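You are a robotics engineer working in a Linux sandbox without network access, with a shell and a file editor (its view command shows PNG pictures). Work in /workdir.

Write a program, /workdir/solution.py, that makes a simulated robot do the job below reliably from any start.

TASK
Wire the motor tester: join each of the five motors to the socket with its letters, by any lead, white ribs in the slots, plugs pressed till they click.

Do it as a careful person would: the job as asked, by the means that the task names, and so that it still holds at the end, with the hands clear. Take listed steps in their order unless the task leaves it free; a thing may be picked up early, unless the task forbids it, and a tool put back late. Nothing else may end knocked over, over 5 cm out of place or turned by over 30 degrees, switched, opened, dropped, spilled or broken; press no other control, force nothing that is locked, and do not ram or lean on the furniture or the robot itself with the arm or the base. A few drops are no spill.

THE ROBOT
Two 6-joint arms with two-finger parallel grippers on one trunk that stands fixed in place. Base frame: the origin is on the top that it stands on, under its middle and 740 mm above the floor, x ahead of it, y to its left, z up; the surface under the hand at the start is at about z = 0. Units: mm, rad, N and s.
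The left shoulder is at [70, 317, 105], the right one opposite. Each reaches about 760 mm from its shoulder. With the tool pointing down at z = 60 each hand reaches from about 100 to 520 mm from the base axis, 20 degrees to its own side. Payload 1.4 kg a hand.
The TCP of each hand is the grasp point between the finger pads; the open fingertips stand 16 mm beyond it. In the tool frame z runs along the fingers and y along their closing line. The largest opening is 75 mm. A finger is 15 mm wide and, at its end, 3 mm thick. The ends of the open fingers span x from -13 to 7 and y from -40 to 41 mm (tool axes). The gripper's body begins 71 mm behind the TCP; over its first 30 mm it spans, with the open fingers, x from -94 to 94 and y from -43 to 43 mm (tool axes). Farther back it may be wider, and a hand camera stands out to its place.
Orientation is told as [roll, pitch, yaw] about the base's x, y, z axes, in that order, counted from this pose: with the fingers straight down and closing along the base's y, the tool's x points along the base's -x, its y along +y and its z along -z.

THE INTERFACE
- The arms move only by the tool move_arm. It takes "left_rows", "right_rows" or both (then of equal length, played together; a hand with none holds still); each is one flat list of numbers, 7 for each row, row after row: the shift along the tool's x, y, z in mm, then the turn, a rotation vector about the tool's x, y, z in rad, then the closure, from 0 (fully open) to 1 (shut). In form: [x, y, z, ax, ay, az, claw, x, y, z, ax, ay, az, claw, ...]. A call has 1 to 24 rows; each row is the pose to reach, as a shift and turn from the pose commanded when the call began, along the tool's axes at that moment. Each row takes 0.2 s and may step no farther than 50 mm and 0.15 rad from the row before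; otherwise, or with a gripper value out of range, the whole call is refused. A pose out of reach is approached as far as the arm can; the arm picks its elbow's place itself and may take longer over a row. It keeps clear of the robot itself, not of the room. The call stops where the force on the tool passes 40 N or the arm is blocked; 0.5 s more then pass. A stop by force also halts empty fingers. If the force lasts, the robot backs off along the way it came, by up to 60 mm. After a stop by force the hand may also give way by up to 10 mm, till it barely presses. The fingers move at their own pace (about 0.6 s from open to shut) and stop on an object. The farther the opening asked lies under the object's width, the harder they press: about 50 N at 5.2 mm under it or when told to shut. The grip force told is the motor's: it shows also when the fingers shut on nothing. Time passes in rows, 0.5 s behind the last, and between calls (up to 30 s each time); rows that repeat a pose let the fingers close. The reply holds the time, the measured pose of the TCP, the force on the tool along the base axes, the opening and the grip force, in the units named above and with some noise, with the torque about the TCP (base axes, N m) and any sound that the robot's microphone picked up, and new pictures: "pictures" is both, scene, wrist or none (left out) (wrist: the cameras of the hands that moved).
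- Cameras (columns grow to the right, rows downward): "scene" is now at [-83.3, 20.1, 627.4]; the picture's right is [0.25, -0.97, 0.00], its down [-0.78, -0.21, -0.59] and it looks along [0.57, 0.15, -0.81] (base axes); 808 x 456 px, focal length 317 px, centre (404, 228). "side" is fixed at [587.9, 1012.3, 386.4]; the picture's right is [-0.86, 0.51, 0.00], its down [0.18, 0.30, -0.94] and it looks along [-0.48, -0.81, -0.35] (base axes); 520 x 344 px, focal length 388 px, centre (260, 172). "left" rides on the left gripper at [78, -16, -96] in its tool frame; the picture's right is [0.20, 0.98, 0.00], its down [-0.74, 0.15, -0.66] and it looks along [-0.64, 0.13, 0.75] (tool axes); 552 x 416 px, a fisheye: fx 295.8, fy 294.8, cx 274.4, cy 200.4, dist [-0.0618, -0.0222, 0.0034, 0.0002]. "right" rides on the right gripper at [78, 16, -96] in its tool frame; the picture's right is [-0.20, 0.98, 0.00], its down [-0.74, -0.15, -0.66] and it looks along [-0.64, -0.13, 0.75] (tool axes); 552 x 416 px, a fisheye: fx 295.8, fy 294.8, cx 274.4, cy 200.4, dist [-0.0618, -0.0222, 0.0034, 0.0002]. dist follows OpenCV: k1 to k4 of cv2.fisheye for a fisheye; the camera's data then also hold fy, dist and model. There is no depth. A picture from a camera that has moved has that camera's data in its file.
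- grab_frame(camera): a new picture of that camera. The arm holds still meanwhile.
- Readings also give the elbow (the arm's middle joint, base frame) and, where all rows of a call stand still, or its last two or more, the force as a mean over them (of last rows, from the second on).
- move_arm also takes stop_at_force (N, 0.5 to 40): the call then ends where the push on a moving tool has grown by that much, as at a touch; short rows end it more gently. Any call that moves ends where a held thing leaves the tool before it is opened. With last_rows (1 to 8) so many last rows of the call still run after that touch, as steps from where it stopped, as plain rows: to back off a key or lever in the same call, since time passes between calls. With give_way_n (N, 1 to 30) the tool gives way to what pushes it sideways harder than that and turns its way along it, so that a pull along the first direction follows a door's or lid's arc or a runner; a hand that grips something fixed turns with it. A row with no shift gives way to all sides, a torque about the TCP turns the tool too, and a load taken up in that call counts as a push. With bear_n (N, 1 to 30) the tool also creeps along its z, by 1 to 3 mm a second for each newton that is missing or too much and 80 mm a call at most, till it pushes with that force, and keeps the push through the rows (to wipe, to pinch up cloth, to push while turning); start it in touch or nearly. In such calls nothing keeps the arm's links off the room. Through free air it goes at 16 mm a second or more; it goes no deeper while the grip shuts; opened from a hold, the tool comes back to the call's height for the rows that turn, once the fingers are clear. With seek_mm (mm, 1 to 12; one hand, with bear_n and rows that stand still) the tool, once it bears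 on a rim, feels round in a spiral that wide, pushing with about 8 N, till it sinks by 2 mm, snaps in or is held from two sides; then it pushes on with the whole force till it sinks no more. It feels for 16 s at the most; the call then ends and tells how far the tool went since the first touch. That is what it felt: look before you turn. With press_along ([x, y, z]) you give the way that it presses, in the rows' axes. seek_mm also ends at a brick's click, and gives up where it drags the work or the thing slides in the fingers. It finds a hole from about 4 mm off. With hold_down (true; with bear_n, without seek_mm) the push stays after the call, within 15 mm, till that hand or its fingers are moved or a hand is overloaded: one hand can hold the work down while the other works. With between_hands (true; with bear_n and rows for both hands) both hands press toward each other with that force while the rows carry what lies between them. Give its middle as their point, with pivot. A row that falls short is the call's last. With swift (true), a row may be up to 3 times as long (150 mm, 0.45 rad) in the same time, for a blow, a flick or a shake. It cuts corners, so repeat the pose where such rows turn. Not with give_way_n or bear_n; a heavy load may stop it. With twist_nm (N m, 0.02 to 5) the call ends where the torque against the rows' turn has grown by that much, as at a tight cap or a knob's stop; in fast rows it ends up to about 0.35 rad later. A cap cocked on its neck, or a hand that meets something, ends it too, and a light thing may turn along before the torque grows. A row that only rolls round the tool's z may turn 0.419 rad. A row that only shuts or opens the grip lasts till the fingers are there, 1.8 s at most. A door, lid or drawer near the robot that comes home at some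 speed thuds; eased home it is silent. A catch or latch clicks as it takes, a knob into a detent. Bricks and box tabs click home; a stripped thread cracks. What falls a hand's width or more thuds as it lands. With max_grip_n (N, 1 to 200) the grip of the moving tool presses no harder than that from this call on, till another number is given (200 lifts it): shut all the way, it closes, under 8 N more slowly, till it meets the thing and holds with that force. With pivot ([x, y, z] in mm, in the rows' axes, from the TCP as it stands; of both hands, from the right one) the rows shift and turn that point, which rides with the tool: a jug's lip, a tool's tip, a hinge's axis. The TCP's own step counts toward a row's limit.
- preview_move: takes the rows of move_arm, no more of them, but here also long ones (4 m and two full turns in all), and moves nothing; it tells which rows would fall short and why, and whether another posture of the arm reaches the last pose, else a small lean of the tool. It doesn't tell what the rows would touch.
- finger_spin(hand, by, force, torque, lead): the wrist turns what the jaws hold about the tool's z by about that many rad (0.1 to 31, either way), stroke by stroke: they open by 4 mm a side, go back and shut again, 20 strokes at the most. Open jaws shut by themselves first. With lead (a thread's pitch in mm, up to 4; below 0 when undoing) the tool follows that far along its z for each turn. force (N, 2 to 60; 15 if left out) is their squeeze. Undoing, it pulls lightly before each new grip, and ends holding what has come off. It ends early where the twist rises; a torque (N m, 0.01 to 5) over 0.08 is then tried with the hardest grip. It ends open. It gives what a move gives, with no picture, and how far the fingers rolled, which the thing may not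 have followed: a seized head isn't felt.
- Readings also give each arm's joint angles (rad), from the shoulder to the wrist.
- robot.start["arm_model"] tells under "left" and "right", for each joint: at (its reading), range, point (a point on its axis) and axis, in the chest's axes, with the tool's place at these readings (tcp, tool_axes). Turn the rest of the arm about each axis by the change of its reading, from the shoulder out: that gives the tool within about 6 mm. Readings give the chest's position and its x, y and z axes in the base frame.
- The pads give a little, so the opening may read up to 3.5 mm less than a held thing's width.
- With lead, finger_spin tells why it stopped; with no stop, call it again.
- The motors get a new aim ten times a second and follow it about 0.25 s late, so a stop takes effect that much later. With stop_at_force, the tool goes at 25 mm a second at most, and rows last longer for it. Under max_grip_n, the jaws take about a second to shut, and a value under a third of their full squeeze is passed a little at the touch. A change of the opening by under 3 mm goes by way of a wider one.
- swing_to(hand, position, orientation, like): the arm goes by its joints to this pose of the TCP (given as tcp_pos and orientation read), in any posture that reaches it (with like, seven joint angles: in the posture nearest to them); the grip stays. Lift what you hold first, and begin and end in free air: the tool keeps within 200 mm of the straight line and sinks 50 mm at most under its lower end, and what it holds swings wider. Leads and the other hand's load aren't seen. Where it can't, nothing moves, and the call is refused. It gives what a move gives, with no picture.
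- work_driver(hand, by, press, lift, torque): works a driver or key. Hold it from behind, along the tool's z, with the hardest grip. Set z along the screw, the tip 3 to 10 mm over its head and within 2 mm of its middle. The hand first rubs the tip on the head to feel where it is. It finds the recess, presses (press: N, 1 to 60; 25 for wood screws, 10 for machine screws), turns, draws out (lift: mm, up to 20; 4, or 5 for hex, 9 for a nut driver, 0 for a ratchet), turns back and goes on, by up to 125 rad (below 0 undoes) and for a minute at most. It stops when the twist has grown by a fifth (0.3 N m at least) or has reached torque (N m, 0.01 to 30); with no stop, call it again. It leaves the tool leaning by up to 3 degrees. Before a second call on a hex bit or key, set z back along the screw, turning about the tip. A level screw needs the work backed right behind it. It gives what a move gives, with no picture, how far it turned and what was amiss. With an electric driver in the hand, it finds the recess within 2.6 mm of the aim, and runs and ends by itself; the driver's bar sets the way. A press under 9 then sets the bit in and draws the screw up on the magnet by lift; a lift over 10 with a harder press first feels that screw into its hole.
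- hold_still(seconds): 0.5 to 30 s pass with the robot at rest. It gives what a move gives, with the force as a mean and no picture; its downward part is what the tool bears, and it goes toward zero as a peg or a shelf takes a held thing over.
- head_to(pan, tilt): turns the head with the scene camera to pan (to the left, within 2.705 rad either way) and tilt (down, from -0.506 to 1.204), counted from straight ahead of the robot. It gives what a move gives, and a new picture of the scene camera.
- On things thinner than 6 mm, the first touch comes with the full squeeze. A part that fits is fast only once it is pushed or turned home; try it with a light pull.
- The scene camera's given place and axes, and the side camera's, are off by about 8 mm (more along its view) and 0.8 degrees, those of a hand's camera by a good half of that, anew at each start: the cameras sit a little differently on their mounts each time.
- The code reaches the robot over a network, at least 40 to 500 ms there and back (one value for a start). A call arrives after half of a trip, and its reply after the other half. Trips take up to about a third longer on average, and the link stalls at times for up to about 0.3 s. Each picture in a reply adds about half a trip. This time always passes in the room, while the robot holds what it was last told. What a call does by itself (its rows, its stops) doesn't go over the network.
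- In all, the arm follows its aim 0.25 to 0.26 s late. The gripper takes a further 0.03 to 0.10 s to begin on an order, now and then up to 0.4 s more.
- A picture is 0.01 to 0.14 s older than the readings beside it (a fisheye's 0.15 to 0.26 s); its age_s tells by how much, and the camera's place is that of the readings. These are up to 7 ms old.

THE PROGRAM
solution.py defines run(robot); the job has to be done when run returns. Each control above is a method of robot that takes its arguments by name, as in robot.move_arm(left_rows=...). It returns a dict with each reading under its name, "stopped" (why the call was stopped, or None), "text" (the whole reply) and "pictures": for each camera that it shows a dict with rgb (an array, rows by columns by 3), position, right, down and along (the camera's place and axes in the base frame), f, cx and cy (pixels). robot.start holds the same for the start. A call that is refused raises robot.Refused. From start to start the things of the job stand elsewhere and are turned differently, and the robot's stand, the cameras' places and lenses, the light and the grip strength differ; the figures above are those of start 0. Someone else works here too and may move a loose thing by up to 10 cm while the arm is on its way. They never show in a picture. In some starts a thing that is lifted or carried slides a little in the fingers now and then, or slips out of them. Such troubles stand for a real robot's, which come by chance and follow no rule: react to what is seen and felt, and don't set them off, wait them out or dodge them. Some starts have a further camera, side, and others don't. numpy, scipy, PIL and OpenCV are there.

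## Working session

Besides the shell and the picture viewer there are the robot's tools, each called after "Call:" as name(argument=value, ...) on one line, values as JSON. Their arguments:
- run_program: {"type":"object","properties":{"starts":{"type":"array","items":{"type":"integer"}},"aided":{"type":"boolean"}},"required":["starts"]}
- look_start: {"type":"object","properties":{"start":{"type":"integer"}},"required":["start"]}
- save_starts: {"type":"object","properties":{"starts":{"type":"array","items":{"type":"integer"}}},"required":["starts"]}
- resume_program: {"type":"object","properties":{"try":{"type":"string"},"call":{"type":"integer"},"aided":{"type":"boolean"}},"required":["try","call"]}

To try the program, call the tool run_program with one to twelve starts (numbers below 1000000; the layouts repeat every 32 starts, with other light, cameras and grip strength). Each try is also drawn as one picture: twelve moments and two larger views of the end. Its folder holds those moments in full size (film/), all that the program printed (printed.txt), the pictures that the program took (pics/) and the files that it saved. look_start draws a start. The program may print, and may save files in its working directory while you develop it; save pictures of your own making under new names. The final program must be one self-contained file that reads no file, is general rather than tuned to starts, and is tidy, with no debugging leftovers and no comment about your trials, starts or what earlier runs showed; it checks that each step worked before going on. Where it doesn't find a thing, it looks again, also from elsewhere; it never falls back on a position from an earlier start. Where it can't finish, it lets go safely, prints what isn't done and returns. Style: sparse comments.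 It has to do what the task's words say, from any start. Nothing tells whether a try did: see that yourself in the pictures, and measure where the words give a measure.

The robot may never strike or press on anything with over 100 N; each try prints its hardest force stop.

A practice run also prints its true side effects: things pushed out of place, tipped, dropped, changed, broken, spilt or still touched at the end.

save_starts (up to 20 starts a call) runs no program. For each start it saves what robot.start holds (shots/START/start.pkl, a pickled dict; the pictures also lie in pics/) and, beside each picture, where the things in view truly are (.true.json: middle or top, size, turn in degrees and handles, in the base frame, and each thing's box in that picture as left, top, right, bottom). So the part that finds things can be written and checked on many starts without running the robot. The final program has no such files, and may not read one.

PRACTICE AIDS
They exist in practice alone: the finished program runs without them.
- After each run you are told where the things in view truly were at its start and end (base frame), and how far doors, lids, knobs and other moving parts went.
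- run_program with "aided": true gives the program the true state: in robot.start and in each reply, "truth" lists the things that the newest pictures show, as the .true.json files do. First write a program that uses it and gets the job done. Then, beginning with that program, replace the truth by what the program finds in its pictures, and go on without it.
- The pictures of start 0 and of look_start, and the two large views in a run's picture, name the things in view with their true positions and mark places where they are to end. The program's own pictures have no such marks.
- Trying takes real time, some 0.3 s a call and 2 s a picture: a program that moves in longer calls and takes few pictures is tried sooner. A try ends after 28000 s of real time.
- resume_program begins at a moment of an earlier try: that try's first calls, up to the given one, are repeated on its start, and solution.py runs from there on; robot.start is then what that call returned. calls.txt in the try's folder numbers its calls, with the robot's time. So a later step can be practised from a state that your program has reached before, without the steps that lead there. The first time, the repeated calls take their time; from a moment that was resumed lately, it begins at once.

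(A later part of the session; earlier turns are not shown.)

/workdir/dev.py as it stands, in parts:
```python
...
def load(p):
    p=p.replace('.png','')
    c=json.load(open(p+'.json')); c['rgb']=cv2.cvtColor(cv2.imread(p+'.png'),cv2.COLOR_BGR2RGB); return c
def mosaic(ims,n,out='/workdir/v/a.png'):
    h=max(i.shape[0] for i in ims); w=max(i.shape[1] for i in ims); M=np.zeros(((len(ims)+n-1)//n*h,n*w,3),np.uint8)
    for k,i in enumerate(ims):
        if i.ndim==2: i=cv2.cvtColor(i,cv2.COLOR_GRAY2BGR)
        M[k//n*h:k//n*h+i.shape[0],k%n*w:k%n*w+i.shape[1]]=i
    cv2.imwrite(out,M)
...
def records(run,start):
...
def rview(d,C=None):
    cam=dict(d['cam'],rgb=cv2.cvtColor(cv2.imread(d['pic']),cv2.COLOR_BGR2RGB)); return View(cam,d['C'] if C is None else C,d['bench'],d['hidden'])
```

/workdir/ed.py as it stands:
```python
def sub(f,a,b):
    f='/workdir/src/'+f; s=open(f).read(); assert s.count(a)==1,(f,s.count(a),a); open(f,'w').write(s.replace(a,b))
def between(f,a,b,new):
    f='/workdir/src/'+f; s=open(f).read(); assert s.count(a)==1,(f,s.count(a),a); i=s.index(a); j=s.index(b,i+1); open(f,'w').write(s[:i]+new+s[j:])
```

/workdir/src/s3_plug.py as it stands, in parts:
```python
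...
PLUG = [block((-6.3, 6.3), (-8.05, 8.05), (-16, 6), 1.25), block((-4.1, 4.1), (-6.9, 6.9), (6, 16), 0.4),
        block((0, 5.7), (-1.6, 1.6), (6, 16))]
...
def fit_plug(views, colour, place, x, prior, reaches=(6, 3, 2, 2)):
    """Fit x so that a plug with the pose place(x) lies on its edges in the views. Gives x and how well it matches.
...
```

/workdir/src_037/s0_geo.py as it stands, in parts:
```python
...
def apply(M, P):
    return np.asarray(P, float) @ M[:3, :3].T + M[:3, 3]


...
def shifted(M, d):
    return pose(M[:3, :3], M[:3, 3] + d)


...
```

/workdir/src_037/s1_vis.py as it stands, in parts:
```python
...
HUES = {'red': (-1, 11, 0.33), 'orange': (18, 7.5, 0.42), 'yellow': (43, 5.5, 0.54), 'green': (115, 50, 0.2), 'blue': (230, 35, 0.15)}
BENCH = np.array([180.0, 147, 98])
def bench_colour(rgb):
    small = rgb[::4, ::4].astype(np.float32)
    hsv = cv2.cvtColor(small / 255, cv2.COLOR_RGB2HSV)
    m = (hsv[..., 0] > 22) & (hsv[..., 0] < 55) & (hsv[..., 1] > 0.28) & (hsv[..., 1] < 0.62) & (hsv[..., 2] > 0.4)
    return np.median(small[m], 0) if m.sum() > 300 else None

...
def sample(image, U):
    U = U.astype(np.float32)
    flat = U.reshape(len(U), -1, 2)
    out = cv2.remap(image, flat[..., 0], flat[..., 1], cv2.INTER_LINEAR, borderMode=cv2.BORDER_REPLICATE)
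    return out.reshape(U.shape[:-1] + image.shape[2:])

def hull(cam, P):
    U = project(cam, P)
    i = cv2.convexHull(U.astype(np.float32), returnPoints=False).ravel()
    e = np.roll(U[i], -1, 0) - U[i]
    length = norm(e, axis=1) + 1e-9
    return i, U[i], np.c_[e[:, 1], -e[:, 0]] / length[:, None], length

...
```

```bash
cd /workdir && W=330 ./A 038 7 14 15 2 1; ./X 038 7 240 330
```

```text
### 7
b[m0] t92 P1 G0.85 s90r0 s65<26 278 10 y-123 t80>k10 s65 wt11> s-4 m2 l4.0 OK
y[m4] t267 P3<-4 -267 8 y-40 t90> G1.15 s-65r1#43 !! is not where it was
y[m4] t294 P2<-4 -267 8 y-40 t90> G1.9 s-65r1#46 !! is not where it was
y[m4] t326 P0 POP s-1 thr[-85 -255] s0 m4 l3.1 OK
y[m4] t376 P3<-1 -239 6 y163 t88> G4.63 s-70r0 !! lies badly
y[m4] t395 P0 POP s-1 thr[-70 -285] s1 m2 l3.3 OK
y[m4] t441 P0 END seated 3 t 445.6
### 14
b[m0] t87 P1 G1.62 s-65r3 s-65<-70 251 10 y164 t77> s-52 m0.5#15 V-10 short[-72.9 48.7 65.5] !! the held thing left the tool lay [-87.7 228.6 17.5] [.7 -.5 -.5]
b[m0] t144 P1 G1.18 s95r0 s95<-89 235 9 y-176 t90>k10 s95 short[59.3 173.1 55.4] !! the held thing left the tool
b[m0] t186 P0 POP s-5 thr[-85 255] s-13 m0.59#22 s-13 m0.69#23 m1 l2.6 OK
b[m0] t228 P1<-5 198 10 y107 t91> !! is out of reach
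b[m0] t233 P0 POP s-2 thr[-70 285] s-2 m2 l2.9 OK
b[m0] t272 P1<-52 238 10 y146 t90> G1.02 s-65r1#37#38 !! is not where it was
b[m0] t293 P1<-56 248 10 y149 t90> G8.19 s-75r2 unusable !! lies badly
b[m0] t301 P0 POP s-5 thr[-120 225] s-5 m2 l3.5 OK
b[m0] t342 P2<-26 196 8 y-135 t90> G4.14 s-70r1#50 !! is not where it was
b[m0] t364 P1<-31 198 8 y116 t90> G8.36 s-90r1 unusable !! lies badly
b[m0] t370 P0 POP s-1 thr[-30 280] s-1 m1 l3.8 OK
b[m0] t409 P1<13 240 13 y83 t103> G13.07 s-105r1 unusable !! lies badly
b[m0] t414 P0 POP s-1 thr[-100 270] s-6 m2 l2.7 OK
b[m0] t458 P0 END seated 1 t 460.9
### 15
g[m0] t92 P1 G2.86 s85r1 s70<-11 211 9 y-102 t90>k10 !! something is in the way of the hand
g[m0] t109 P1<-11 211 9 y-101 t90> G3.81 s75r1 !! lies badly
g[m0] t113 P0 POP s2 thr[-85 255] s3 m1 l3.2 OK
g[m0] t149 P1 G0.46 s-55r3 s-55<-92 296 9 y153 t84> s-56r3 V2 v s-8r3 m1 l3.5 OK rise-2/0.56
g[m0 b1] t208 P0 short
g[m0 b1] t221 P0 POP s-3 m1 l4.3 NO[1 0 -10] s-1 m2 l3.9 OK
o[m4] t336 P3 G0.74 s-55r1 s-55<-76 -311 9 y37 t85> s-55r1 !! is held the wrong way lay [-8.9 -310.1 17.5] [.7 .5 -.5]
o[m4] t377 P1 G2.14 s85r3 s85<-21 -314 10 y-50 t90> s85r3 wt19> s10r3 m2 l3.6 OK
b[] t476 P0 END seated 4 t 481.1
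### 2
b[m0] t79 P1<-15 259 10 y-121 t90> G4.76 s100r1 !! lies badly
b[m0] t84 P0 POP s2 thr[-85 255] s3 m2 l3.2 OK
b[m0] t125 P3 G0.94 s85r1 s80<-65 269 8 y150 t87> s80r1 wt28> s1r1 m1 l4.1 OK
o[m4] t301 P3 G1.43 s-65r1 s-65<-31 -247 8 y-53 t90>k-10 s-67r1 !! is held the wrong way lay [-64.9 -271.6 17.8] [.8 .5 -.4]
o[m4] t341 P1 G2.51 s-65r1 s-80<-79 -281 11 y-71 t93> s-80r1 !! is held the wrong way lay [-125.5 -252.7 19.7] [.9 .4 -.2]
o[m4] t379 P0 POP s9 thr[-85 -255] s10 m2 l4.1 OK
o[m4] t424 P0 END seated 3 t 428.9
### 1
b[m0] t147 P3 G1.18 s-55r0 s-55<34 337 7 y20 t86> s-55 V2 v s-14 m1 l3.6 OK
o[m4] t347 P3 G1.13 s-55r1 s-55<-1 -300 8 y-21 t90>k-10 s-55r1 V-10 v s-3r1 m0.6#48 s-3r1 m0.62#49 s-2r1 m0.62#50 m3 l4.9 NO[-5 9 -14] s17r1 + wt46> s0r1 m0.57#55 s-14r1 m0.67#56 m4 l2.9 NO[-7 1 -10] s-11r1 m4 l3.0 NO[-4 4 -10] !! does not click lay [-123.4 -219.1 39.8] [-.7 -.5 .4]
o[m4] t538 P0 END seated 3 t 542.3
== ('yellow', ('motor', 2), ('box', 4), -1) [('motor', 4)] t 267.2 call 100
plug [-5.8 -267.6 11] nose [-0.8 -0.6 0.2] rib [0.6 -0.8 -0.1] 0.8 [0.0] <[-4 -267 8] y-40 t90> # 40
plug [-3.8 -264.4 7.3] nose [-0.8 -0.6 0] rib [0.6 -0.8 -0] 0.57 [(0.47), 0.0] <[-4 -267 8] y-40 t90> # 41
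plug [-4.8 -265.6 8.6] nose [-0.8 -0.6 0] rib [0.6 -0.8 -0] 0.56 [(0.47), 0.0] <[-4 -267 8] y-40 t90> # 42
grasp 1.15 -65 1 True
near [-4.1 -265.6 8.5] [-0.8 -0.6 -0.1] [0.6 -0.8 0] 0.29 gap -0.1 <[-4 -267 8] y-40 t90> # 43
!! the plug is not where it was
== ('yellow', ('motor', 2), ('box', 4), -1) [('motor', 4)] t 294.2 call 107
plug [-6.1 -268.4 13.2] nose [-0.7 -0.7 0.3] rib [-0.6 0.7 0.3] 0.77 [0.0] <[-4 -267 8] y-40 t90> # 44
plug [-4.3 -266.5 9.2] nose [-0.8 -0.6 -0] rib [0.6 -0.8 0] 0.71 [0.0, (0.3)] <[-4 -267 8] y-40 t90> # 45
grasp 1.9 -65 1 True
near [-3.6 -265.5 8.5] [-0.8 -0.5 -0.1] [0.5 -0.8 0] 0.34 gap -0.1 <[-4 -267 8] y-40 t90> # 46
!! the plug is not where it was
== ('yellow', ('motor', 2), ('box', 4), -1) [('motor', 4)] t 326.8 call 116
rise ('motor', 4) [-0 0.4 0.8] 0.75 <[-4 -267 8] y-40 t90> # 47
HEARD pop call 122
held [-2.7 0.4 18.3] -1 0 0.85 <[-4 -267 8] y33 t88> <[55 -140 106] y-90 t1> T[-1 -1 17] # 48
throw [-85 -255 145] [-85 -255 145]
held [-2.3 0.6 17.6] 0 0 0.88 <[-2 -242 7] y159 t87> <[53 -143 98] y-90 t5> T[-1 -1 16] # 49
held [-1.6 0.3 17] 0 0 0.88 <[-2 -241 6] y162 t89> <[54 -134 79] y-90 t3> T[-1 1 16] # 50
felt 0.2 lag [-0.9 -2.6 5.5] nose [-0.6 -2.3 -0.6] mid [-0.8 5.8 15.4] <[-2 -241 6] y162 t89> <[54 -134 79] y-90 t3>
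held [-2.3 0.4 18.1] 0 0 0.86 <[-2 -241 7] y162 t87> <[53 -144 83] y-90 t3> T[-2 -0 17] # 51
miss [-1.9 -3.6 4.2] None
held [-2.5 0.6 18.2] 0 0 0.88 <[-2 -241 6] y162 t88> <[56 -139 82] y-90 t3> T[-2 1 16] # 52
miss [1.2 1.2 2.6] None
held [-2 0.6 17.3] 0 0 0.89 <[-2 -241 7] y162 t88> <[56 -139 83] y-90 t3> T[-1 0 17] # 53
miss [1.8 1.5 3.8] None
held [-1.8 0.2 17.2] 0 0 0.89 <[-2 -240 7] y162 t88> <[55 -140 81] y-90 t4> T[-2 -0 16] # 54
miss [0 0.5 1.4] None
light 3.1 [1.6, -0.3, 4.6]
HEARD snap call 133
pressed True [1.1 0.4 -11.1] [0.3, 1.1, 14.4] <[-1 -239 6] y163 t89>
rise ('motor', 4) [0.1 -0.3 0.4] 0.67 <[-1 -239 6] y163 t88> # 55
```

```bash
cd /workdir && cat full.py; python3 full.py 038 7:41 7:43 7:46 14:37 14:38 14:50 && ls v
```

```text
from dev import *
# full.py RUN start:snap ... -> v/a.png (whole wrist pictures)
ims=[]
for a in sys.argv[2:]:
    s,n=a.split(':'); d=records(sys.argv[1],int(s))[int(n)]; im=cv2.imread(d['pic']); im=(255*(im/255.)**.75).astype(np.uint8); cv2.putText(im,a,(4,16),0,.6,(0,0,255),2); ims.append(im)
mosaic(ims,3 if len(ims)>4 else 2)
a.png
b.png
c.png
o1.txt
o2.txt
```

View /workdir/v/a.png

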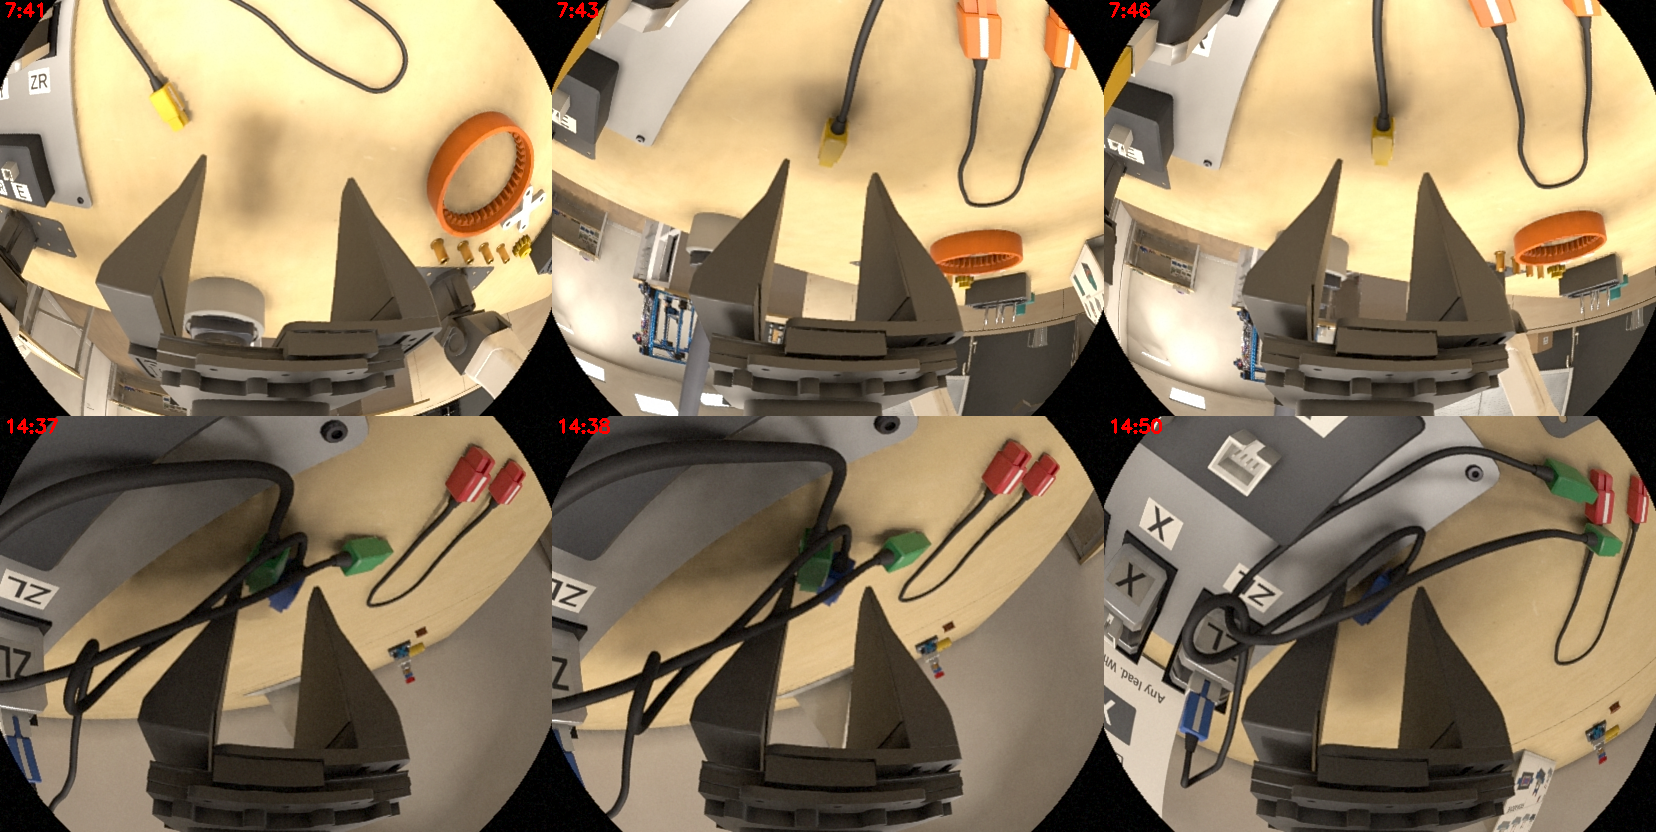

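```bash
cd /workdir && cat src/s1_vis.py; cat at.py; W=400 ./L 038 14 | head -12
```

```text
# ---------------------------------------------------------------- outlines
# Hue, its tolerance and the least saturation of each plug, in a picture balanced so that the bench has its usual colour.
HUES = {'red': (-1, 11, 0.33), 'orange': (18, 7.5, 0.42), 'yellow': (43, 5.5, 0.54), 'green': (115, 50, 0.2), 'blue': (230, 35, 0.15)}
BENCH = np.array([180.0, 147, 98])


def bench_colour(rgb):
    small = rgb[::4, ::4].astype(np.float32)
    hsv = cv2.cvtColor(small / 255, cv2.COLOR_RGB2HSV)
    m = (hsv[..., 0] > 22) & (hsv[..., 0] < 55) & (hsv[..., 1] > 0.28) & (hsv[..., 1] < 0.62) & (hsv[..., 2] > 0.4)
    return np.median(small[m], 0) if m.sum() > 300 else None

def likeness(rgb, colour, bench):
    """0..1: how much each pixel looks like a plug of this colour."""
    rgb = np.float32(cv2.GaussianBlur(rgb, (0, 0), 1.0 if colour == 'yellow' else 0.6) * BENCH / bench)
    hue, saturation, _ = cv2.split(cv2.cvtColor(rgb / 255, cv2.COLOR_RGB2HSV))
    middle, tolerance, least = HUES[colour]
    off = np.abs((hue - middle + 180) % 360 - 180) / tolerance
    return np.clip(3 - 2.5 * off, 0, 1) * np.clip((saturation - least) / 0.08 + 0.5, 0, 1) * np.clip(np.ptp(rgb, axis=-1) / 6.3 - 1, 0, 1)


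def sample(image, U):
    U = U.astype(np.float32)
    flat = U.reshape(len(U), -1, 2)
    out = cv2.remap(image, flat[..., 0], flat[..., 1], cv2.INTER_LINEAR, borderMode=cv2.BORDER_REPLICATE)
    return out.reshape(U.shape[:-1] + image.shape[2:])

def hull(cam, P):
    U = project(cam, P)
    i = cv2.convexHull(U.astype(np.float32), returnPoints=False).ravel()
    e = np.roll(U[i], -1, 0) - U[i]
    length = norm(e, axis=1) + 1e-9
    return i, U[i], np.c_[e[:, 1], -e[:, 0]] / length[:, None], length

def outside(h, U):
    """Signed distance in pixels from a convex outline."""
    return (U @ h[2].T - (h[1] * h[2]).sum(1)).max(-1)

def outline(cam, X, parts, hidden=(), step=2.0):
    """Points (part's frame) on the joint outline of convex parts, and their outward normals in the picture."""
    hulls = [hull(cam, apply(X, V)) for V in parts]
    points, normals = [np.zeros((0, 3))], [np.zeros((0, 2))]
    for k, (V, (i, _, n, length)) in enumerate(zip(parts, hulls)):
        for a, b, nn, l in zip(V[i], V[np.roll(i, -1)], n, length):
            if l < 3:
                continue
            m = max(1, int((l - 2) / step))
            t = (1 + (l - 2) * (np.arange(m) + 0.5) / m) / l
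            P = a + t[:, None] * (b - a)
            U = project(cam, apply(X, P))
            keep = np.ones(m, bool)
            for j, h in enumerate(hulls):
                if j != k:
                    keep &= outside(h, U + nn * 1.5) > 0.8
            for h in hidden:
                keep &= outside(h, U - nn) > 0.5
            points.append(P[keep])
            normals.append(np.tile(nn, (keep.sum(), 1)))
    return np.concatenate(points), np.concatenate(normals)

def find_edges(image, like, U, N, reach):
    """Offsets along N at which `like` falls off, refined on the colours; and the strength of each."""
    t = np.arange(-reach - 2, reach + 2.01, 0.5)
    L = sample(like, U[:, None] + t[:, None] * N[:, None])
    S = np.cumsum(np.pad(L, ((0, 0), (1, 0))), 1)
    k = np.arange(4, len(t) - 4)
    fall = ((S[:, k] - S[:, k - 4]) - (S[:, k + 5] - S[:, k + 1])) / 4
    best = np.argmax(fall - 0.15 * (t[k] / reach) ** 2, 1)
    at, strength = t[k][best], fall[np.arange(len(U)), best]
    s = np.arange(-2, 2.01, 0.5)
    for _ in range(2):
        I = sample(image, U[:, None] + (at[:, None] + s)[..., None] * N[:, None])
        inner, outer = I[:, :2].mean(1), I[:, -2:].mean(1)
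        d = inner - outer
        mix = ((I - outer[:, None]) * d[:, None]).sum(-1) / ((d * d).sum(-1)[:, None] + 1)
        at = at + np.clip(np.clip(mix[:, 1:-1], -0.1, 1.1).sum(1) * 0.5 - 1.75, -0.7, 0.7)
    return at, strength

def block(x, y, z, bevel=0.0):
    P = [[a, b, c] for c in z for a, b in
         [(x[0] + bevel, y[0]), (x[1] - bevel, y[0]), (x[1], y[0] + bevel), (x[1], y[1] - bevel),
          (x[1] - bevel, y[1]), (x[0] + bevel, y[1]), (x[0], y[1] - bevel), (x[0], y[0] + bevel)]]
    return np.array(P, float)


from dev import *
# at.py RUN start:time[:k] ... -> whole wrist pictures, the k-th snap at or after that time
ims=[]; cache={}
for a in sys.argv[2:]:
    s,t,*k=a.split(':'); R=cache.setdefault(s,None) or records(sys.argv[1],int(s)); cache[s]=R
    i=next(i for i,d in enumerate(R) if d['clock']>=float(t))+int((k or [0])[0]); d=R[i]
    im=cv2.imread(d['pic']); im=(255*(im/255.)**.75).astype(np.uint8); cv2.putText(im,f"{s} #{i} t{d['clock']:.0f} {d['text']}",(4,16),0,.55,(0,0,255),2); ims.append(im[:340])
mosaic(ims,3 if len(ims)>4 else 2)
### 14
b[] t18 c6 P2 G0.28 s85r0 s85<2 230 6 y-18 t90> H15,13s85 wt10> H-4,20s2 thr[-85 245] H-3,21s-1 m m m l3.5 OK
b[m0] t87 c31 P1 G1.62 s-65r3 s-65<-70 251 10 y164 t77> H-10,16s-52 m0.5#15 V-10 short 29.0157526634244 stopped in row 9 (left hand): the held thing left the tool [-72.9 48.7 65.5] !! stopped in row 9 (left hand): the held thing left the tool lay [-87.7 228.6 17.5] [.7 -.5 -.5] laid [-0 .2 2.9] T[-7 -0 17]
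b[m0] t144 c50 P1 G1.18 s95r0 s95<-89 235 9 y-176 t90>k10 H19,11s95 short 20.359251961665173 stopped in row 9 (left hand): the held thing left the tool [59.3 173.1 55.4] !! stopped in row 9 (left hand): the held thing left the tool
b[m0] t186 c64 P0 POP H1,19s-5 thr[-85 255] H-1,19s-13 m0.59#22 H-0,17s-13 m0.69#23 m l2.6 OK
b[m0] t228 c81 P1<-5 198 10 y107 t91> !! is out of reach
b[m0] t233 c82 P0 POP H-0,19s-2 thr[-70 285] H0,19s-2 m m l2.9 OK
b[m0] t272 c98 P1<-52 238 10 y146 t90> G1.02 s-65r1#37#38 !! is not where it was
b[m0] t293 c105 P1<-56 248 10 y149 t90> G8.19 s-75r2 unusable !! lies badly
b[m0] t301 c107 P0 POP H-0,19s-5 thr[-120 225] H1,18s-5 m m l3.5 OK
b[m0] t342 c123 P2<-26 196 8 y-135 t90> G4.14 s-70r1#50 !! is not where it was
b[m0] t364 c129 P1<-31 198 8 y116 t90> G8.36 s-90r1 unusable !! lies badly
```

```bash
cd /workdir && python3 full.py 038 14:0 14:12 14:14 14:15 14:16 14:17 14:19 14:20 14:26 
```

```text
(no output)
```

View /workdir/v/a.png

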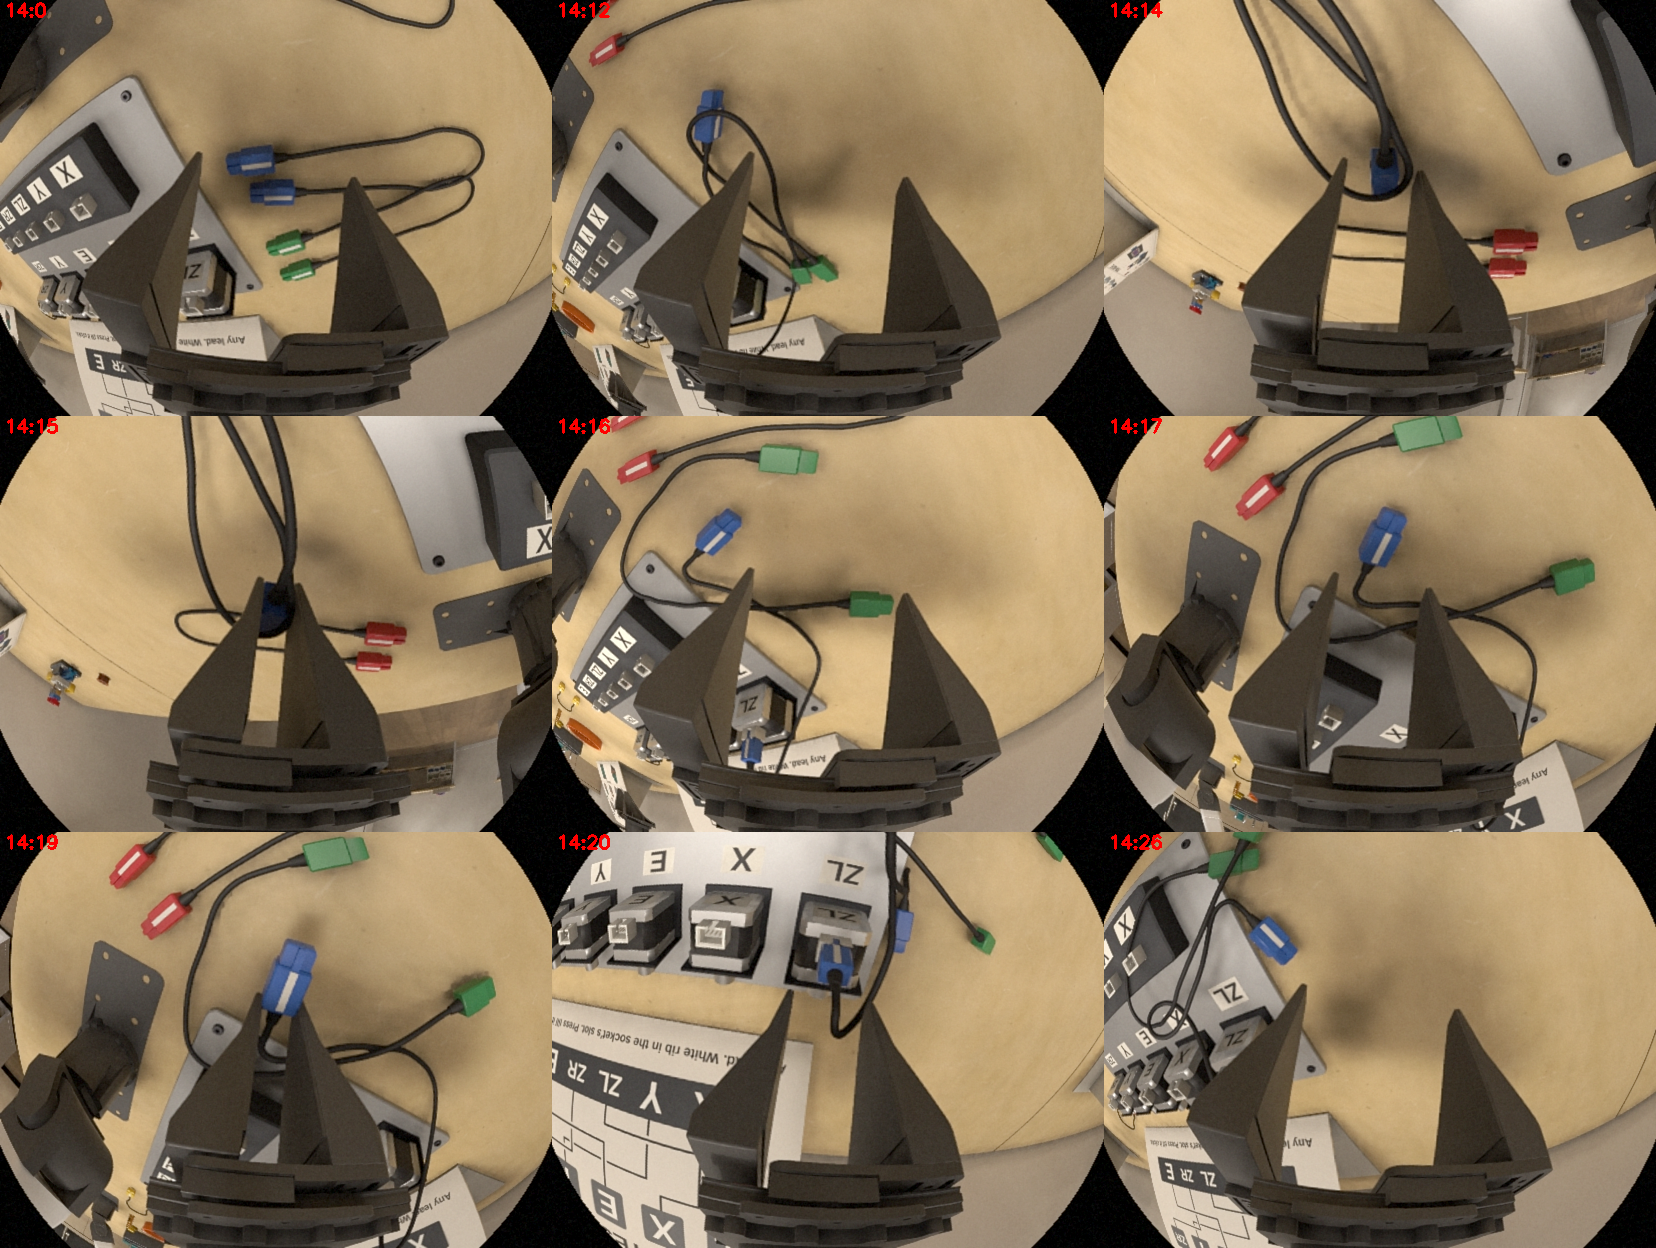

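```bash
cd /workdir && cat dev.py; ls shots | tr '\n' ' '; ls shots/3 shots/3/pics; cat shots/14/pics/*scene.true.json | head -c 1500; ls runs 2>/dev/null | tail -5; ls
```

```text
import glob,json,pickle,sys,time
for f in sorted(glob.glob('/workdir/src/s[0-9]*.py'))+['/workdir/src/dbg.py']: exec(compile(open(f).read(),f,'exec'))
def load(p):
    p=p.replace('.png','')
    c=json.load(open(p+'.json')); c['rgb']=cv2.cvtColor(cv2.imread(p+'.png'),cv2.COLOR_BGR2RGB); return c
def mosaic(ims,n,out='/workdir/v/a.png'):
    h=max(i.shape[0] for i in ims); w=max(i.shape[1] for i in ims); M=np.zeros(((len(ims)+n-1)//n*h,n*w,3),np.uint8)
    for k,i in enumerate(ims):
        if i.ndim==2: i=cv2.cvtColor(i,cv2.COLOR_GRAY2BGR)
        M[k//n*h:k//n*h+i.shape[0],k%n*w:k%n*w+i.shape[1]]=i
    cv2.imwrite(out,M)
def draw(v,P,r=45,s=4,text='',parts=None):
    m=v.pixels(P[:3,3]).round().astype(int); im=cv2.copyMakeBorder(v.cam['rgb'][...,::-1],r,r,r,r,0); m=np.clip(m,0,np.array(v.cam['rgb'].shape[1::-1])-1)
    t=cv2.resize(im[m[1]:m[1]+2*r,m[0]:m[0]+2*r],None,fx=s,fy=s,interpolation=cv2.INTER_CUBIC); X=v.X@P
    for V in parts or PLUG+[RELIEF]+[RIB]*int(-X[:3,0]@X[:3,3]>0):
        h=hull(v.cam,apply(X,V)); cv2.polylines(t,[np.int32(((h[1]-m+r+.5)*s-.5)*16)],True,(0,255,255),1,cv2.LINE_AA,4)
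    cv2.putText(t,text,(3,14),0,.5,(255,255,255),1); return t
def dbg(*a): print(*a)
class Fake:
    class Refused(Exception): pass
    def __init__(s,k): s.start=pickle.load(open(f'/workdir/shots/{k}/start.pkl','rb'))
    def swing_to(s,**a): return s.start
def fake(k):
    B=pickle.load(open('/workdir/boards.pkl','rb'))[k]; B=B[-1] if isinstance(B,tuple) else B
    arm=Arm(Fake(k),B); return arm,Planner(arm,{}),B
def true_plugs(k,B):
    out={}
    for f in glob.glob(f'/workdir/shots/{k}/pics/*.true.json'):
        for t in json.load(open(f))['things']:
            if t['name'].endswith('lead plug'):
                y=rad(t['yaw']); out[(t['name'].split()[0],tuple(t['centre']))]=inv(B)@pose(axes(UP,[np.sin(y),-np.cos(y),0]),np.array(t['centre'])+[0,0,.3])
    return out
def mkview(d,C=None):
    cam=dict(d['cam'],rgb=cv2.imdecode(d['png'],1)); return View(cam,d['C'] if C is None else C,d['bench'],d['hidden'])
def perr(P,T):
    c,yaw,tilt=min(T,key=lambda t:norm(t[0]-P[:3,3])); w=-P[:3,1]; y=rad(yaw)
    return P[:3,3]-c, deg(np.arccos(-P[2,2]))-tilt, deg(np.arcsin(np.clip(w@[-np.sin(y),np.cos(y),0],-1,1))), w@[np.cos(y),np.sin(y),0]
def records(run,start):
    out=[]; f=open(f'/workdir/runs/{run}_start{start}/views.pkl','rb')
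    while True:
        try: out.append(pickle.load(f))
        except EOFError: break
    pics=sorted(glob.glob(f'/workdir/runs/{run}_start{start}/pics/*_left.json')); pos=np.array([json.load(open(p))['position'] for p in pics])
    B=pickle.load(open('/workdir/boards.pkl','rb'))[start%32]; B=B[-1] if isinstance(B,tuple) else B
    O=np.r_[np.round((B[:2,3]-[297,270])/50)*50+[297,270],0]
    for d in out:
        k=np.argmin(norm(pos-d['cam']['position'],axis=1)); d['pic']=pics[k][:-5]+'.png'
        tj=pics[k][:-5]+'.true.json'
        d['O']=O
    return out
def rview(d,C=None):
    cam=dict(d['cam'],rgb=cv2.cvtColor(cv2.imread(d['pic']),cv2.COLOR_BGR2RGB)); return View(cam,d['C'] if C is None else C,d['bench'],d['hidden'])
0 1 10 11 12 13 14 15 16 17 18 19 2 20 21 22 23 24 25 26 27 28 29 3 30 31 4 5 6 7 8 9 shots/3:
pics
start.pkl

shots/3/pics:
000_left.json
000_left.png
000_left.true.json
000_right.json
000_right.png
000_right.true.json
000_scene.json
000_scene.png
000_scene.true.json
000_side.json
000_side.png
000_side.true.json
{"time_s": 0.0, "things": [{"name": "red-plugged lead", "centre": [111.0, 543.0, 3.0], "corners": [[91.0, 460.0, 6.0], [156.0, 591.0, 2.0], [126.0, 609.0, 2.0], [52.0, 481.0, 6.0]], "top_z": 6.0, "box": [203, 214, 247, 259]}, {"name": "red lead plug", "centre": [41.0, 461.0, 6.0], "size": [16.0, 12.0, 32.0], "yaw": -28.0, "tilt": 90, "foot_top_z": [0.0, 12.0], "box": [229, 258, 243, 272]}, {"name": "red lead plug", "centre": [80.0, 440.0, 6.0], "size": [16.0, 12.0, 32.0], "yaw": -28.0, "tilt": 90, "foot_top_z": [0.0, 12.0], "box": [246, 246, 259, 260]}, {"name": "blue-plugged lead", "centre": [256.0, 550.0, 4.0], "corners": [[256.0, 471.0, 6.0], [278.0, 616.0, 8.0], [253.0, 620.0, 7.0], [224.0, 467.0, 6.0]], "top_z": 9.0, "box": [235, 176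, 275, 204]}, {"name": "blue lead plug", "centre": [219.0, 445.0, 6.0], "size": [16.0, 12.0, 32.0], "yaw": -11.0, "tilt": 90, "foot_top_z": [0.0, 12.0], "box": [270, 201, 285, 211]}, {"name": "blue lead plug", "centre": [249.0, 450.0, 6.0], "size": [16.0, 12.0, 32.0], "yaw": -18.0, "tilt": 90, "foot_top_z": [0.0, 12.0], "box": [275, 192, 288, 202]}, {"name": "green-plugged lead", "centre": [314.0, 546.0, 4.0], "corners": [[303.0, 464.0, 7.0], [344.0, 463.0, 6.0], [321.0, 617.0, 2.0], [290.0, 611.0, 2.0]], "top_z": 7.0, "box": [236, 165, 292, 182]}, {"name": "green lead plug", "centre": [306.0, 442.0, 6.0], "size": [16.0, 12.0, 32.0], "yaw": 9.0, "tilt": 88, "foot_top_z": [0.0, 13.0], "box": [285, 178, 300, 186]}, {"name": "green lead plug", "038_start30
038_start4
038_start6
038_start7
038_start9
A
L
T
X
at.py
b.sh
ba.pkl
ba.py
ba2.pkl
ba2.py
boards.pkl
coll.pkl
coll2.pkl
d023.pkl
dev.py
e36.py
ed.py
fitfinger.py
fitplug.py
fix023.pkl
full.py
held030.pkl
held035.pkl
lg.sh
lg2.py
lg3.py
lgo.sh
lgx.py
lp.sh
mk.sh
mk023.py
obs.pkl
obs023.pkl
pics
recs.pkl
runs
shots
show.py
snaps.py
solution.py
src
src_024
src_025
src_027
src_028
src_029
src_030
src_035
src_036
src_037
start0
t1.py
t10.py
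t11.py
t12.py
t13.py
t14.py
t15.py
t16.py
t17.py
t18.py
t19.py
t2.py
t20.py
t21.py
t22.py
t23.py
t24.py
t25.py
t26.py
t27.py
t28.py
t29.py
t3.py
t30.py
t31.py
t32.py
t33.py
t34.py
t35.py
t36.py
t37.py
t38.py
t39.py
t4.py
t40.py
t41.py
t42.py
t43.py
t44.py
t45.py
t46.py
t47.py
t48.py
t49.py
t5.py
t50.py
t51.py
t52.py
t53.py
t54.py
t55.py
t6.py
t60.py
t61.py
t62.py
t63.py
t64.py
t65.py
t66.py
t67.py
t68.py
t7.py
t70.py
t71.py
t72.py
t73.py
t74.py
t75.py
t76.py
t77.py
t77.txt
t78.py
t79.py
t8.py
t80.py
t81.py
t9.py
util.py
v
x_land.py
x_prev.py
```

```bash
cd /workdir && cat > t82.py <<'E'
from dev import *
Bs=pickle.load(open('boards.pkl','rb')); ims=[]
col={'red':(0,0,255),'orange':(0,140,255),'yellow':(0,220,220),'green':(0,180,0),'blue':(255,60,0)}
for k in range(32):
    B=Bs[k]; B=B[-1] if isinstance(B,tuple) else B
    O=np.r_[np.round((B[:2,3]-[297,270])/50)*50+[297,270],0]
    th={}
    for f in glob.glob(f'shots/{k}/pics/*.true.json'):
        for t in json.load(open(f))['things']: th[(t['name'],tuple(t['centre']))]=t
    S=.42; im=np.full((150,380,3),255,np.uint8)
    px=lambda p:np.int32(np.c_[190-(np.array(p).reshape(-1,3)-O)[:,1]*S,45-(np.array(p).reshape(-1,3)-O)[:,0]*S])
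    cv2.polylines(im,[px(O+[[-90,-180,0],[90,-180,0],[90,180,0],[-90,180,0]])],True,(120,120,120))
    for t in th.values():
        if t['name'].endswith('plugged lead'):
            c=col[t['name'].split('-')[0]]; cv2.polylines(im,[px(t['corners'])],True,c); cv2.putText(im,str(int(t['top_z'])),tuple(int(v) for v in px(t['centre'])[0]),0,.35,c)
        if t['name'].endswith('lead plug'): cv2.circle(im,tuple(int(v) for v in px(t['centre'])[0]),3,col[t['name'].split()[0]],-1)
    cv2.putText(im,str(k),(180,50),0,.6,(0,0,0),2); cv2.rectangle(im,(0,0),(379,149),(0,0,0)); ims.append(im)
mosaic(ims,4)
E
python3 t82.py
```

```text
(no output)
```

View /workdir/v/a.png

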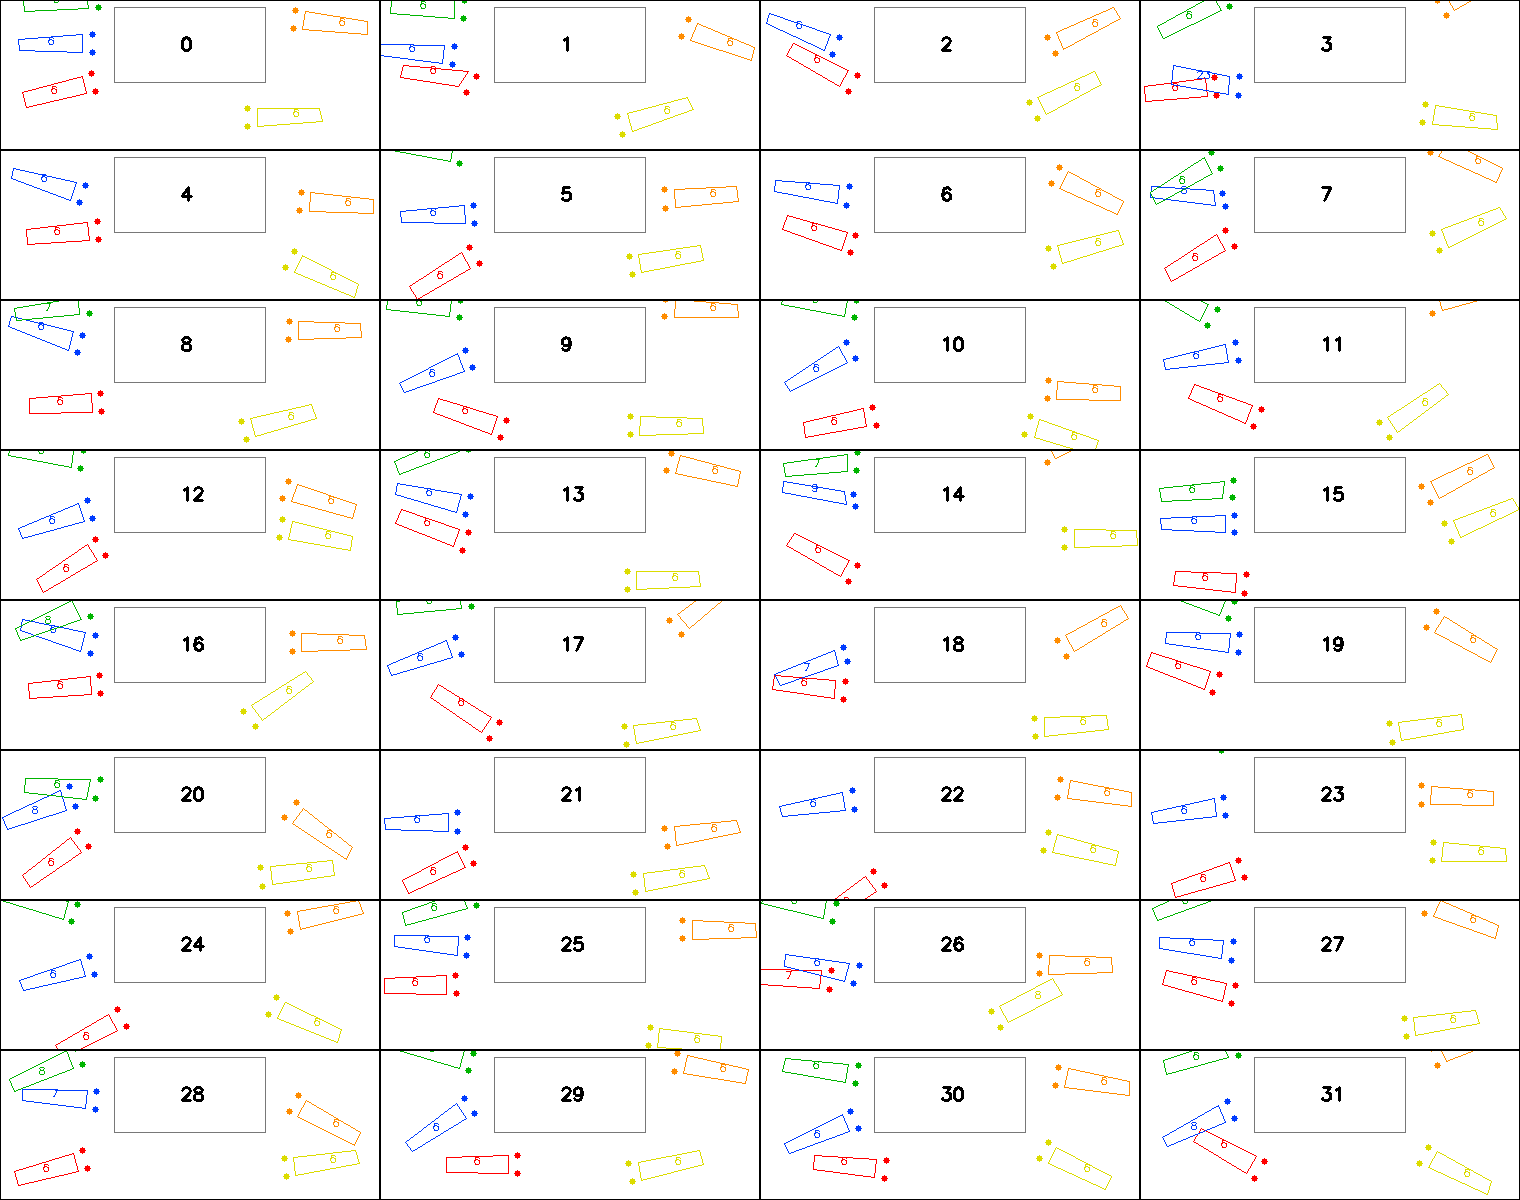

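```bash
cd /workdir && cat > t83.py <<'E'
from dev import *
# hue/saturation of yellow plugs and bench over runs
import os
rows=[]
for run in ('037','038'):
  for p in sorted(glob.glob(f'runs/{run}_start*')):
    s=int(p.split('start')[1])
    try: R=records(run,s)
    except Exception as e: continue
    R=[d for d in R if d['colour']=='yellow' and d['text'].split()[0] in('near','held','plug0','plug1')]
    if not R: continue
    out=[]
    for d in R[:40]:
        v=rview(d); X=v.X@d['P']; h=hull(v.cam,apply(X,PLUG[0]))[1]; m=np.zeros(v.image.shape[:2],np.uint8); cv2.fillConvexPoly(m,np.int32(h),1); m=cv2.erode(m,np.ones((5,5)))
        for hh in v.hidden: cv2.fillConvexPoly(m,np.int32(hh[1]),0)
        if m.sum()<30: continue
        rgb=np.float32(cv2.GaussianBlur(v.image,(0,0),1)*BENCH/v.bench); H=cv2.cvtColor(rgb/255,cv2.COLOR_RGB2HSV)
        k=(m>0)&(H[...,1]>.45)
        if k.sum()>20: out.append((np.median(H[k,0]),np.median(H[k,1]),float(d['text'].split()[1])))
    out=np.array(out); im=v.image
    hsv=cv2.cvtColor(im/255,cv2.COLOR_RGB2HSV); b=(hsv[..., 0] > 22) & (hsv[..., 0] < 55) & (hsv[..., 1] > 0.28) & (hsv[..., 1] < 0.62) & (hsv[..., 2] > 0.4)
    print(run,s,'bench',R[0]['bench'],'clip',round((im[b].max(1)>250).mean(),2),'hue',np.percentile(out[:,0],[0,50,100]).round(1),'sat',(np.percentile(out[:,1],[0,50,100])*100).round(),'match',(np.percentile(out[:,2],[0,20,50])*100).round())
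E
python3 t83.py
```

```text
037 1 bench [189. 154. 101.] clip 0.0 hue [40.7 41.4 43. ] sat [71. 76. 90.] match [87. 89. 93.]
037 11 bench [182. 146. 101.] clip 0.0 hue [40.1 41.9 44.2] sat [70. 85. 95.] match [81. 87. 92.]
037 12 bench [192. 151.  98.] clip 0.0 hue [40.6 41.9 43.6] sat [76. 86. 94.] match [81. 89. 93.]
037 15 bench [202. 169. 117.] clip 0.0 hue [40.9 41.5 44.5] sat [68. 86. 94.] match [82. 87. 92.]
037 22 bench [166. 132.  84.] clip 0.0 hue [40.2 41.7 44.3] sat [61. 89. 95.] match [78. 84. 89.]
037 30 bench [181. 148.  96.] clip 0.0 hue [41.  41.3 43.2] sat [78. 86. 90.] match [91. 93. 94.]
037 4 bench [198. 154. 102.] clip 0.0 hue [39.3 42.4 50.6] sat [55. 79. 93.] match [39. 83. 86.]
037 7 bench [254. 215. 146.] clip 0.41 hue [37.3 39.4 49.2] sat [65. 86. 91.] match [47. 75. 84.]
037 9 bench [179. 147.  98.] clip 0.0 hue [41.4 42.3 43.8] sat [63. 85. 93.] match [82. 88. 91.]
038 7 bench [254. 215. 146.] clip 0.5 hue [36.6 39.8 53.3] sat [66. 86. 89.] match [29. 69. 88.]
```

```bash
cd /workdir && cp -r src src_038 && python3 - <<'E'
from ed import *
between('s1_vis.py','def bench_colour(rgb):','def sample(image, U):','''def bench_colour(rgb):
    """The bench's colour; its tint is taken from the pixels that aren't overexposed."""
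    small = rgb[::4, ::4].astype(np.float32)
    hue, saturation, value = cv2.split(cv2.cvtColor(small / 255, cv2.COLOR_RGB2HSV))
    bench = (hue > 22) & (hue < 55) & (saturation > 0.28) & (saturation < 0.62) & (value > 0.4)
    if (bench & (value < 0.95)).sum() < 300:
        return None
    tint = np.median(small[bench & (value < 0.95)], 0)
    return tint * np.median(small[bench, 2]) / tint[2]


def likeness(rgb, colour, bench):
    """0..1: how much each pixel looks like a plug of this colour. Overexposed red turns a hue toward green."""
    rgb = cv2.GaussianBlur(rgb, (0, 0), 1.0 if colour == 'yellow' else 0.6)
    overexposed, rgb = rgb[..., 0] > 240, np.float32(rgb * BENCH / bench)
    hue, saturation, _ = cv2.split(cv2.cvtColor(rgb / 255, cv2.COLOR_RGB2HSV))
    middle, tolerance, least = HUES[colour]
    off = ((hue - middle + 180) % 360 - 180) / tolerance
    off = np.abs(off) * np.where(overexposed & (off > 0), 0.35, 1)
    return np.clip(3 - 2.5 * off, 0, 1) * np.clip((saturation - least) / 0.08 + 0.5, 0, 1) * np.clip(np.ptp(rgb, axis=-1) / 6.3 - 1, 0, 1)


''')
E
sed -n 1,32p src/s1_vis.py | tail -12
cat > t84.py <<'E'
from dev import *
for run,s in (('038',7),('037',7),('037',4),('037',15)):
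    R=records(run,s)
    pics=sorted(glob.glob(f'runs/{run}_start{s}/pics/*_left.png'))
    pics=[p for p in pics if not p.split('/')[-1].startswith('000')][:5]
    cs=[bench_colour(cv2.cvtColor(cv2.imread(p),cv2.COLOR_BGR2RGB)) for p in pics]
    b=np.median([c for c in cs if c is not None],0); print(run,s,R[0]['bench'],b,[c is not None for c in cs])
    res={}
    for d in R:
        if d['text'].split()[0] in('near','held','plug0','plug1','seat'):
            d['bench']=b; v=rview(d); m=fit_plug([v],d['colour'],lambda x:shifted(d['P'],x),np.zeros(3),lambda x:x*3,(2,))[1]
            res.setdefault(d['colour'],[]).append((float(d['text'].split()[1]),m))
    for c,r in res.items(): r=np.array(r)*100; print('  ',c,len(r),np.percentile(r[:,0],[0,10,50]).round(),np.percentile(r[:,1],[0,10,50]).round())
E
python3 t84.py
```

```text
    overexposed, rgb = rgb[..., 0] > 240, np.float32(rgb * BENCH / bench)
    hue, saturation, _ = cv2.split(cv2.cvtColor(rgb / 255, cv2.COLOR_RGB2HSV))
    middle, tolerance, least = HUES[colour]
    off = ((hue - middle + 180) % 360 - 180) / tolerance
    off = np.abs(off) * np.where(overexposed & (off > 0), 0.35, 1)
    return np.clip(3 - 2.5 * off, 0, 1) * np.clip((saturation - least) / 0.08 + 0.5, 0, 1) * np.clip(np.ptp(rgb, axis=-1) / 6.3 - 1, 0, 1)


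def sample(image, U):
    U = U.astype(np.float32)
    flat = U.reshape(len(U), -1, 2)
    out = cv2.remap(image, flat[..., 0], flat[..., 1], cv2.INTER_LINEAR, borderMode=cv2.BORDER_REPLICATE)
038 7 [254. 215. 146.] [241.9 202.6 146. ] [True, True, True, True, True]
   blue 28 [69. 79. 88.] [44. 72. 84.]
   yellow 35 [29. 55. 85.] [49. 74. 92.]
037 7 [254. 215. 146.] [243.2 203.9 146. ] [True, True, True, True, True]
   blue 58 [59. 72. 87.] [45. 61. 82.]
   yellow 73 [46. 61. 84.] [50. 72. 85.]
   red 37 [64. 69. 85.] [57. 64. 81.]
   green 31 [68. 76. 88.] [67. 74. 88.]
   orange 35 [65. 67. 86.] [67. 69. 87.]
037 4 [198. 154. 102.] [198. 154. 102.] [True, True, True, True, True]
   blue 52 [ 0. 67. 87.] [ 0. 68. 87.]
   orange 42 [60. 64. 86.] [60. 65. 86.]
   red 48 [63. 67. 82.] [63. 66. 82.]
   green 32 [65. 68. 86.] [65. 69. 88.]
   yellow 38 [39. 61. 83.] [39. 61. 80.]
037 15 [202. 169. 117.] [202. 169. 117.] [True, True, True, True, True]
   green 34 [64. 74. 92.] [64. 74. 91.]
   orange 33 [62. 68. 87.] [62. 68. 87.]
   blue 52 [56. 74. 90.] [56. 74. 88.]
   red 36 [59. 72. 86.] [59. 71. 86.]
   yellow 31 [65. 71. 90.] [65. 71. 89.]
```

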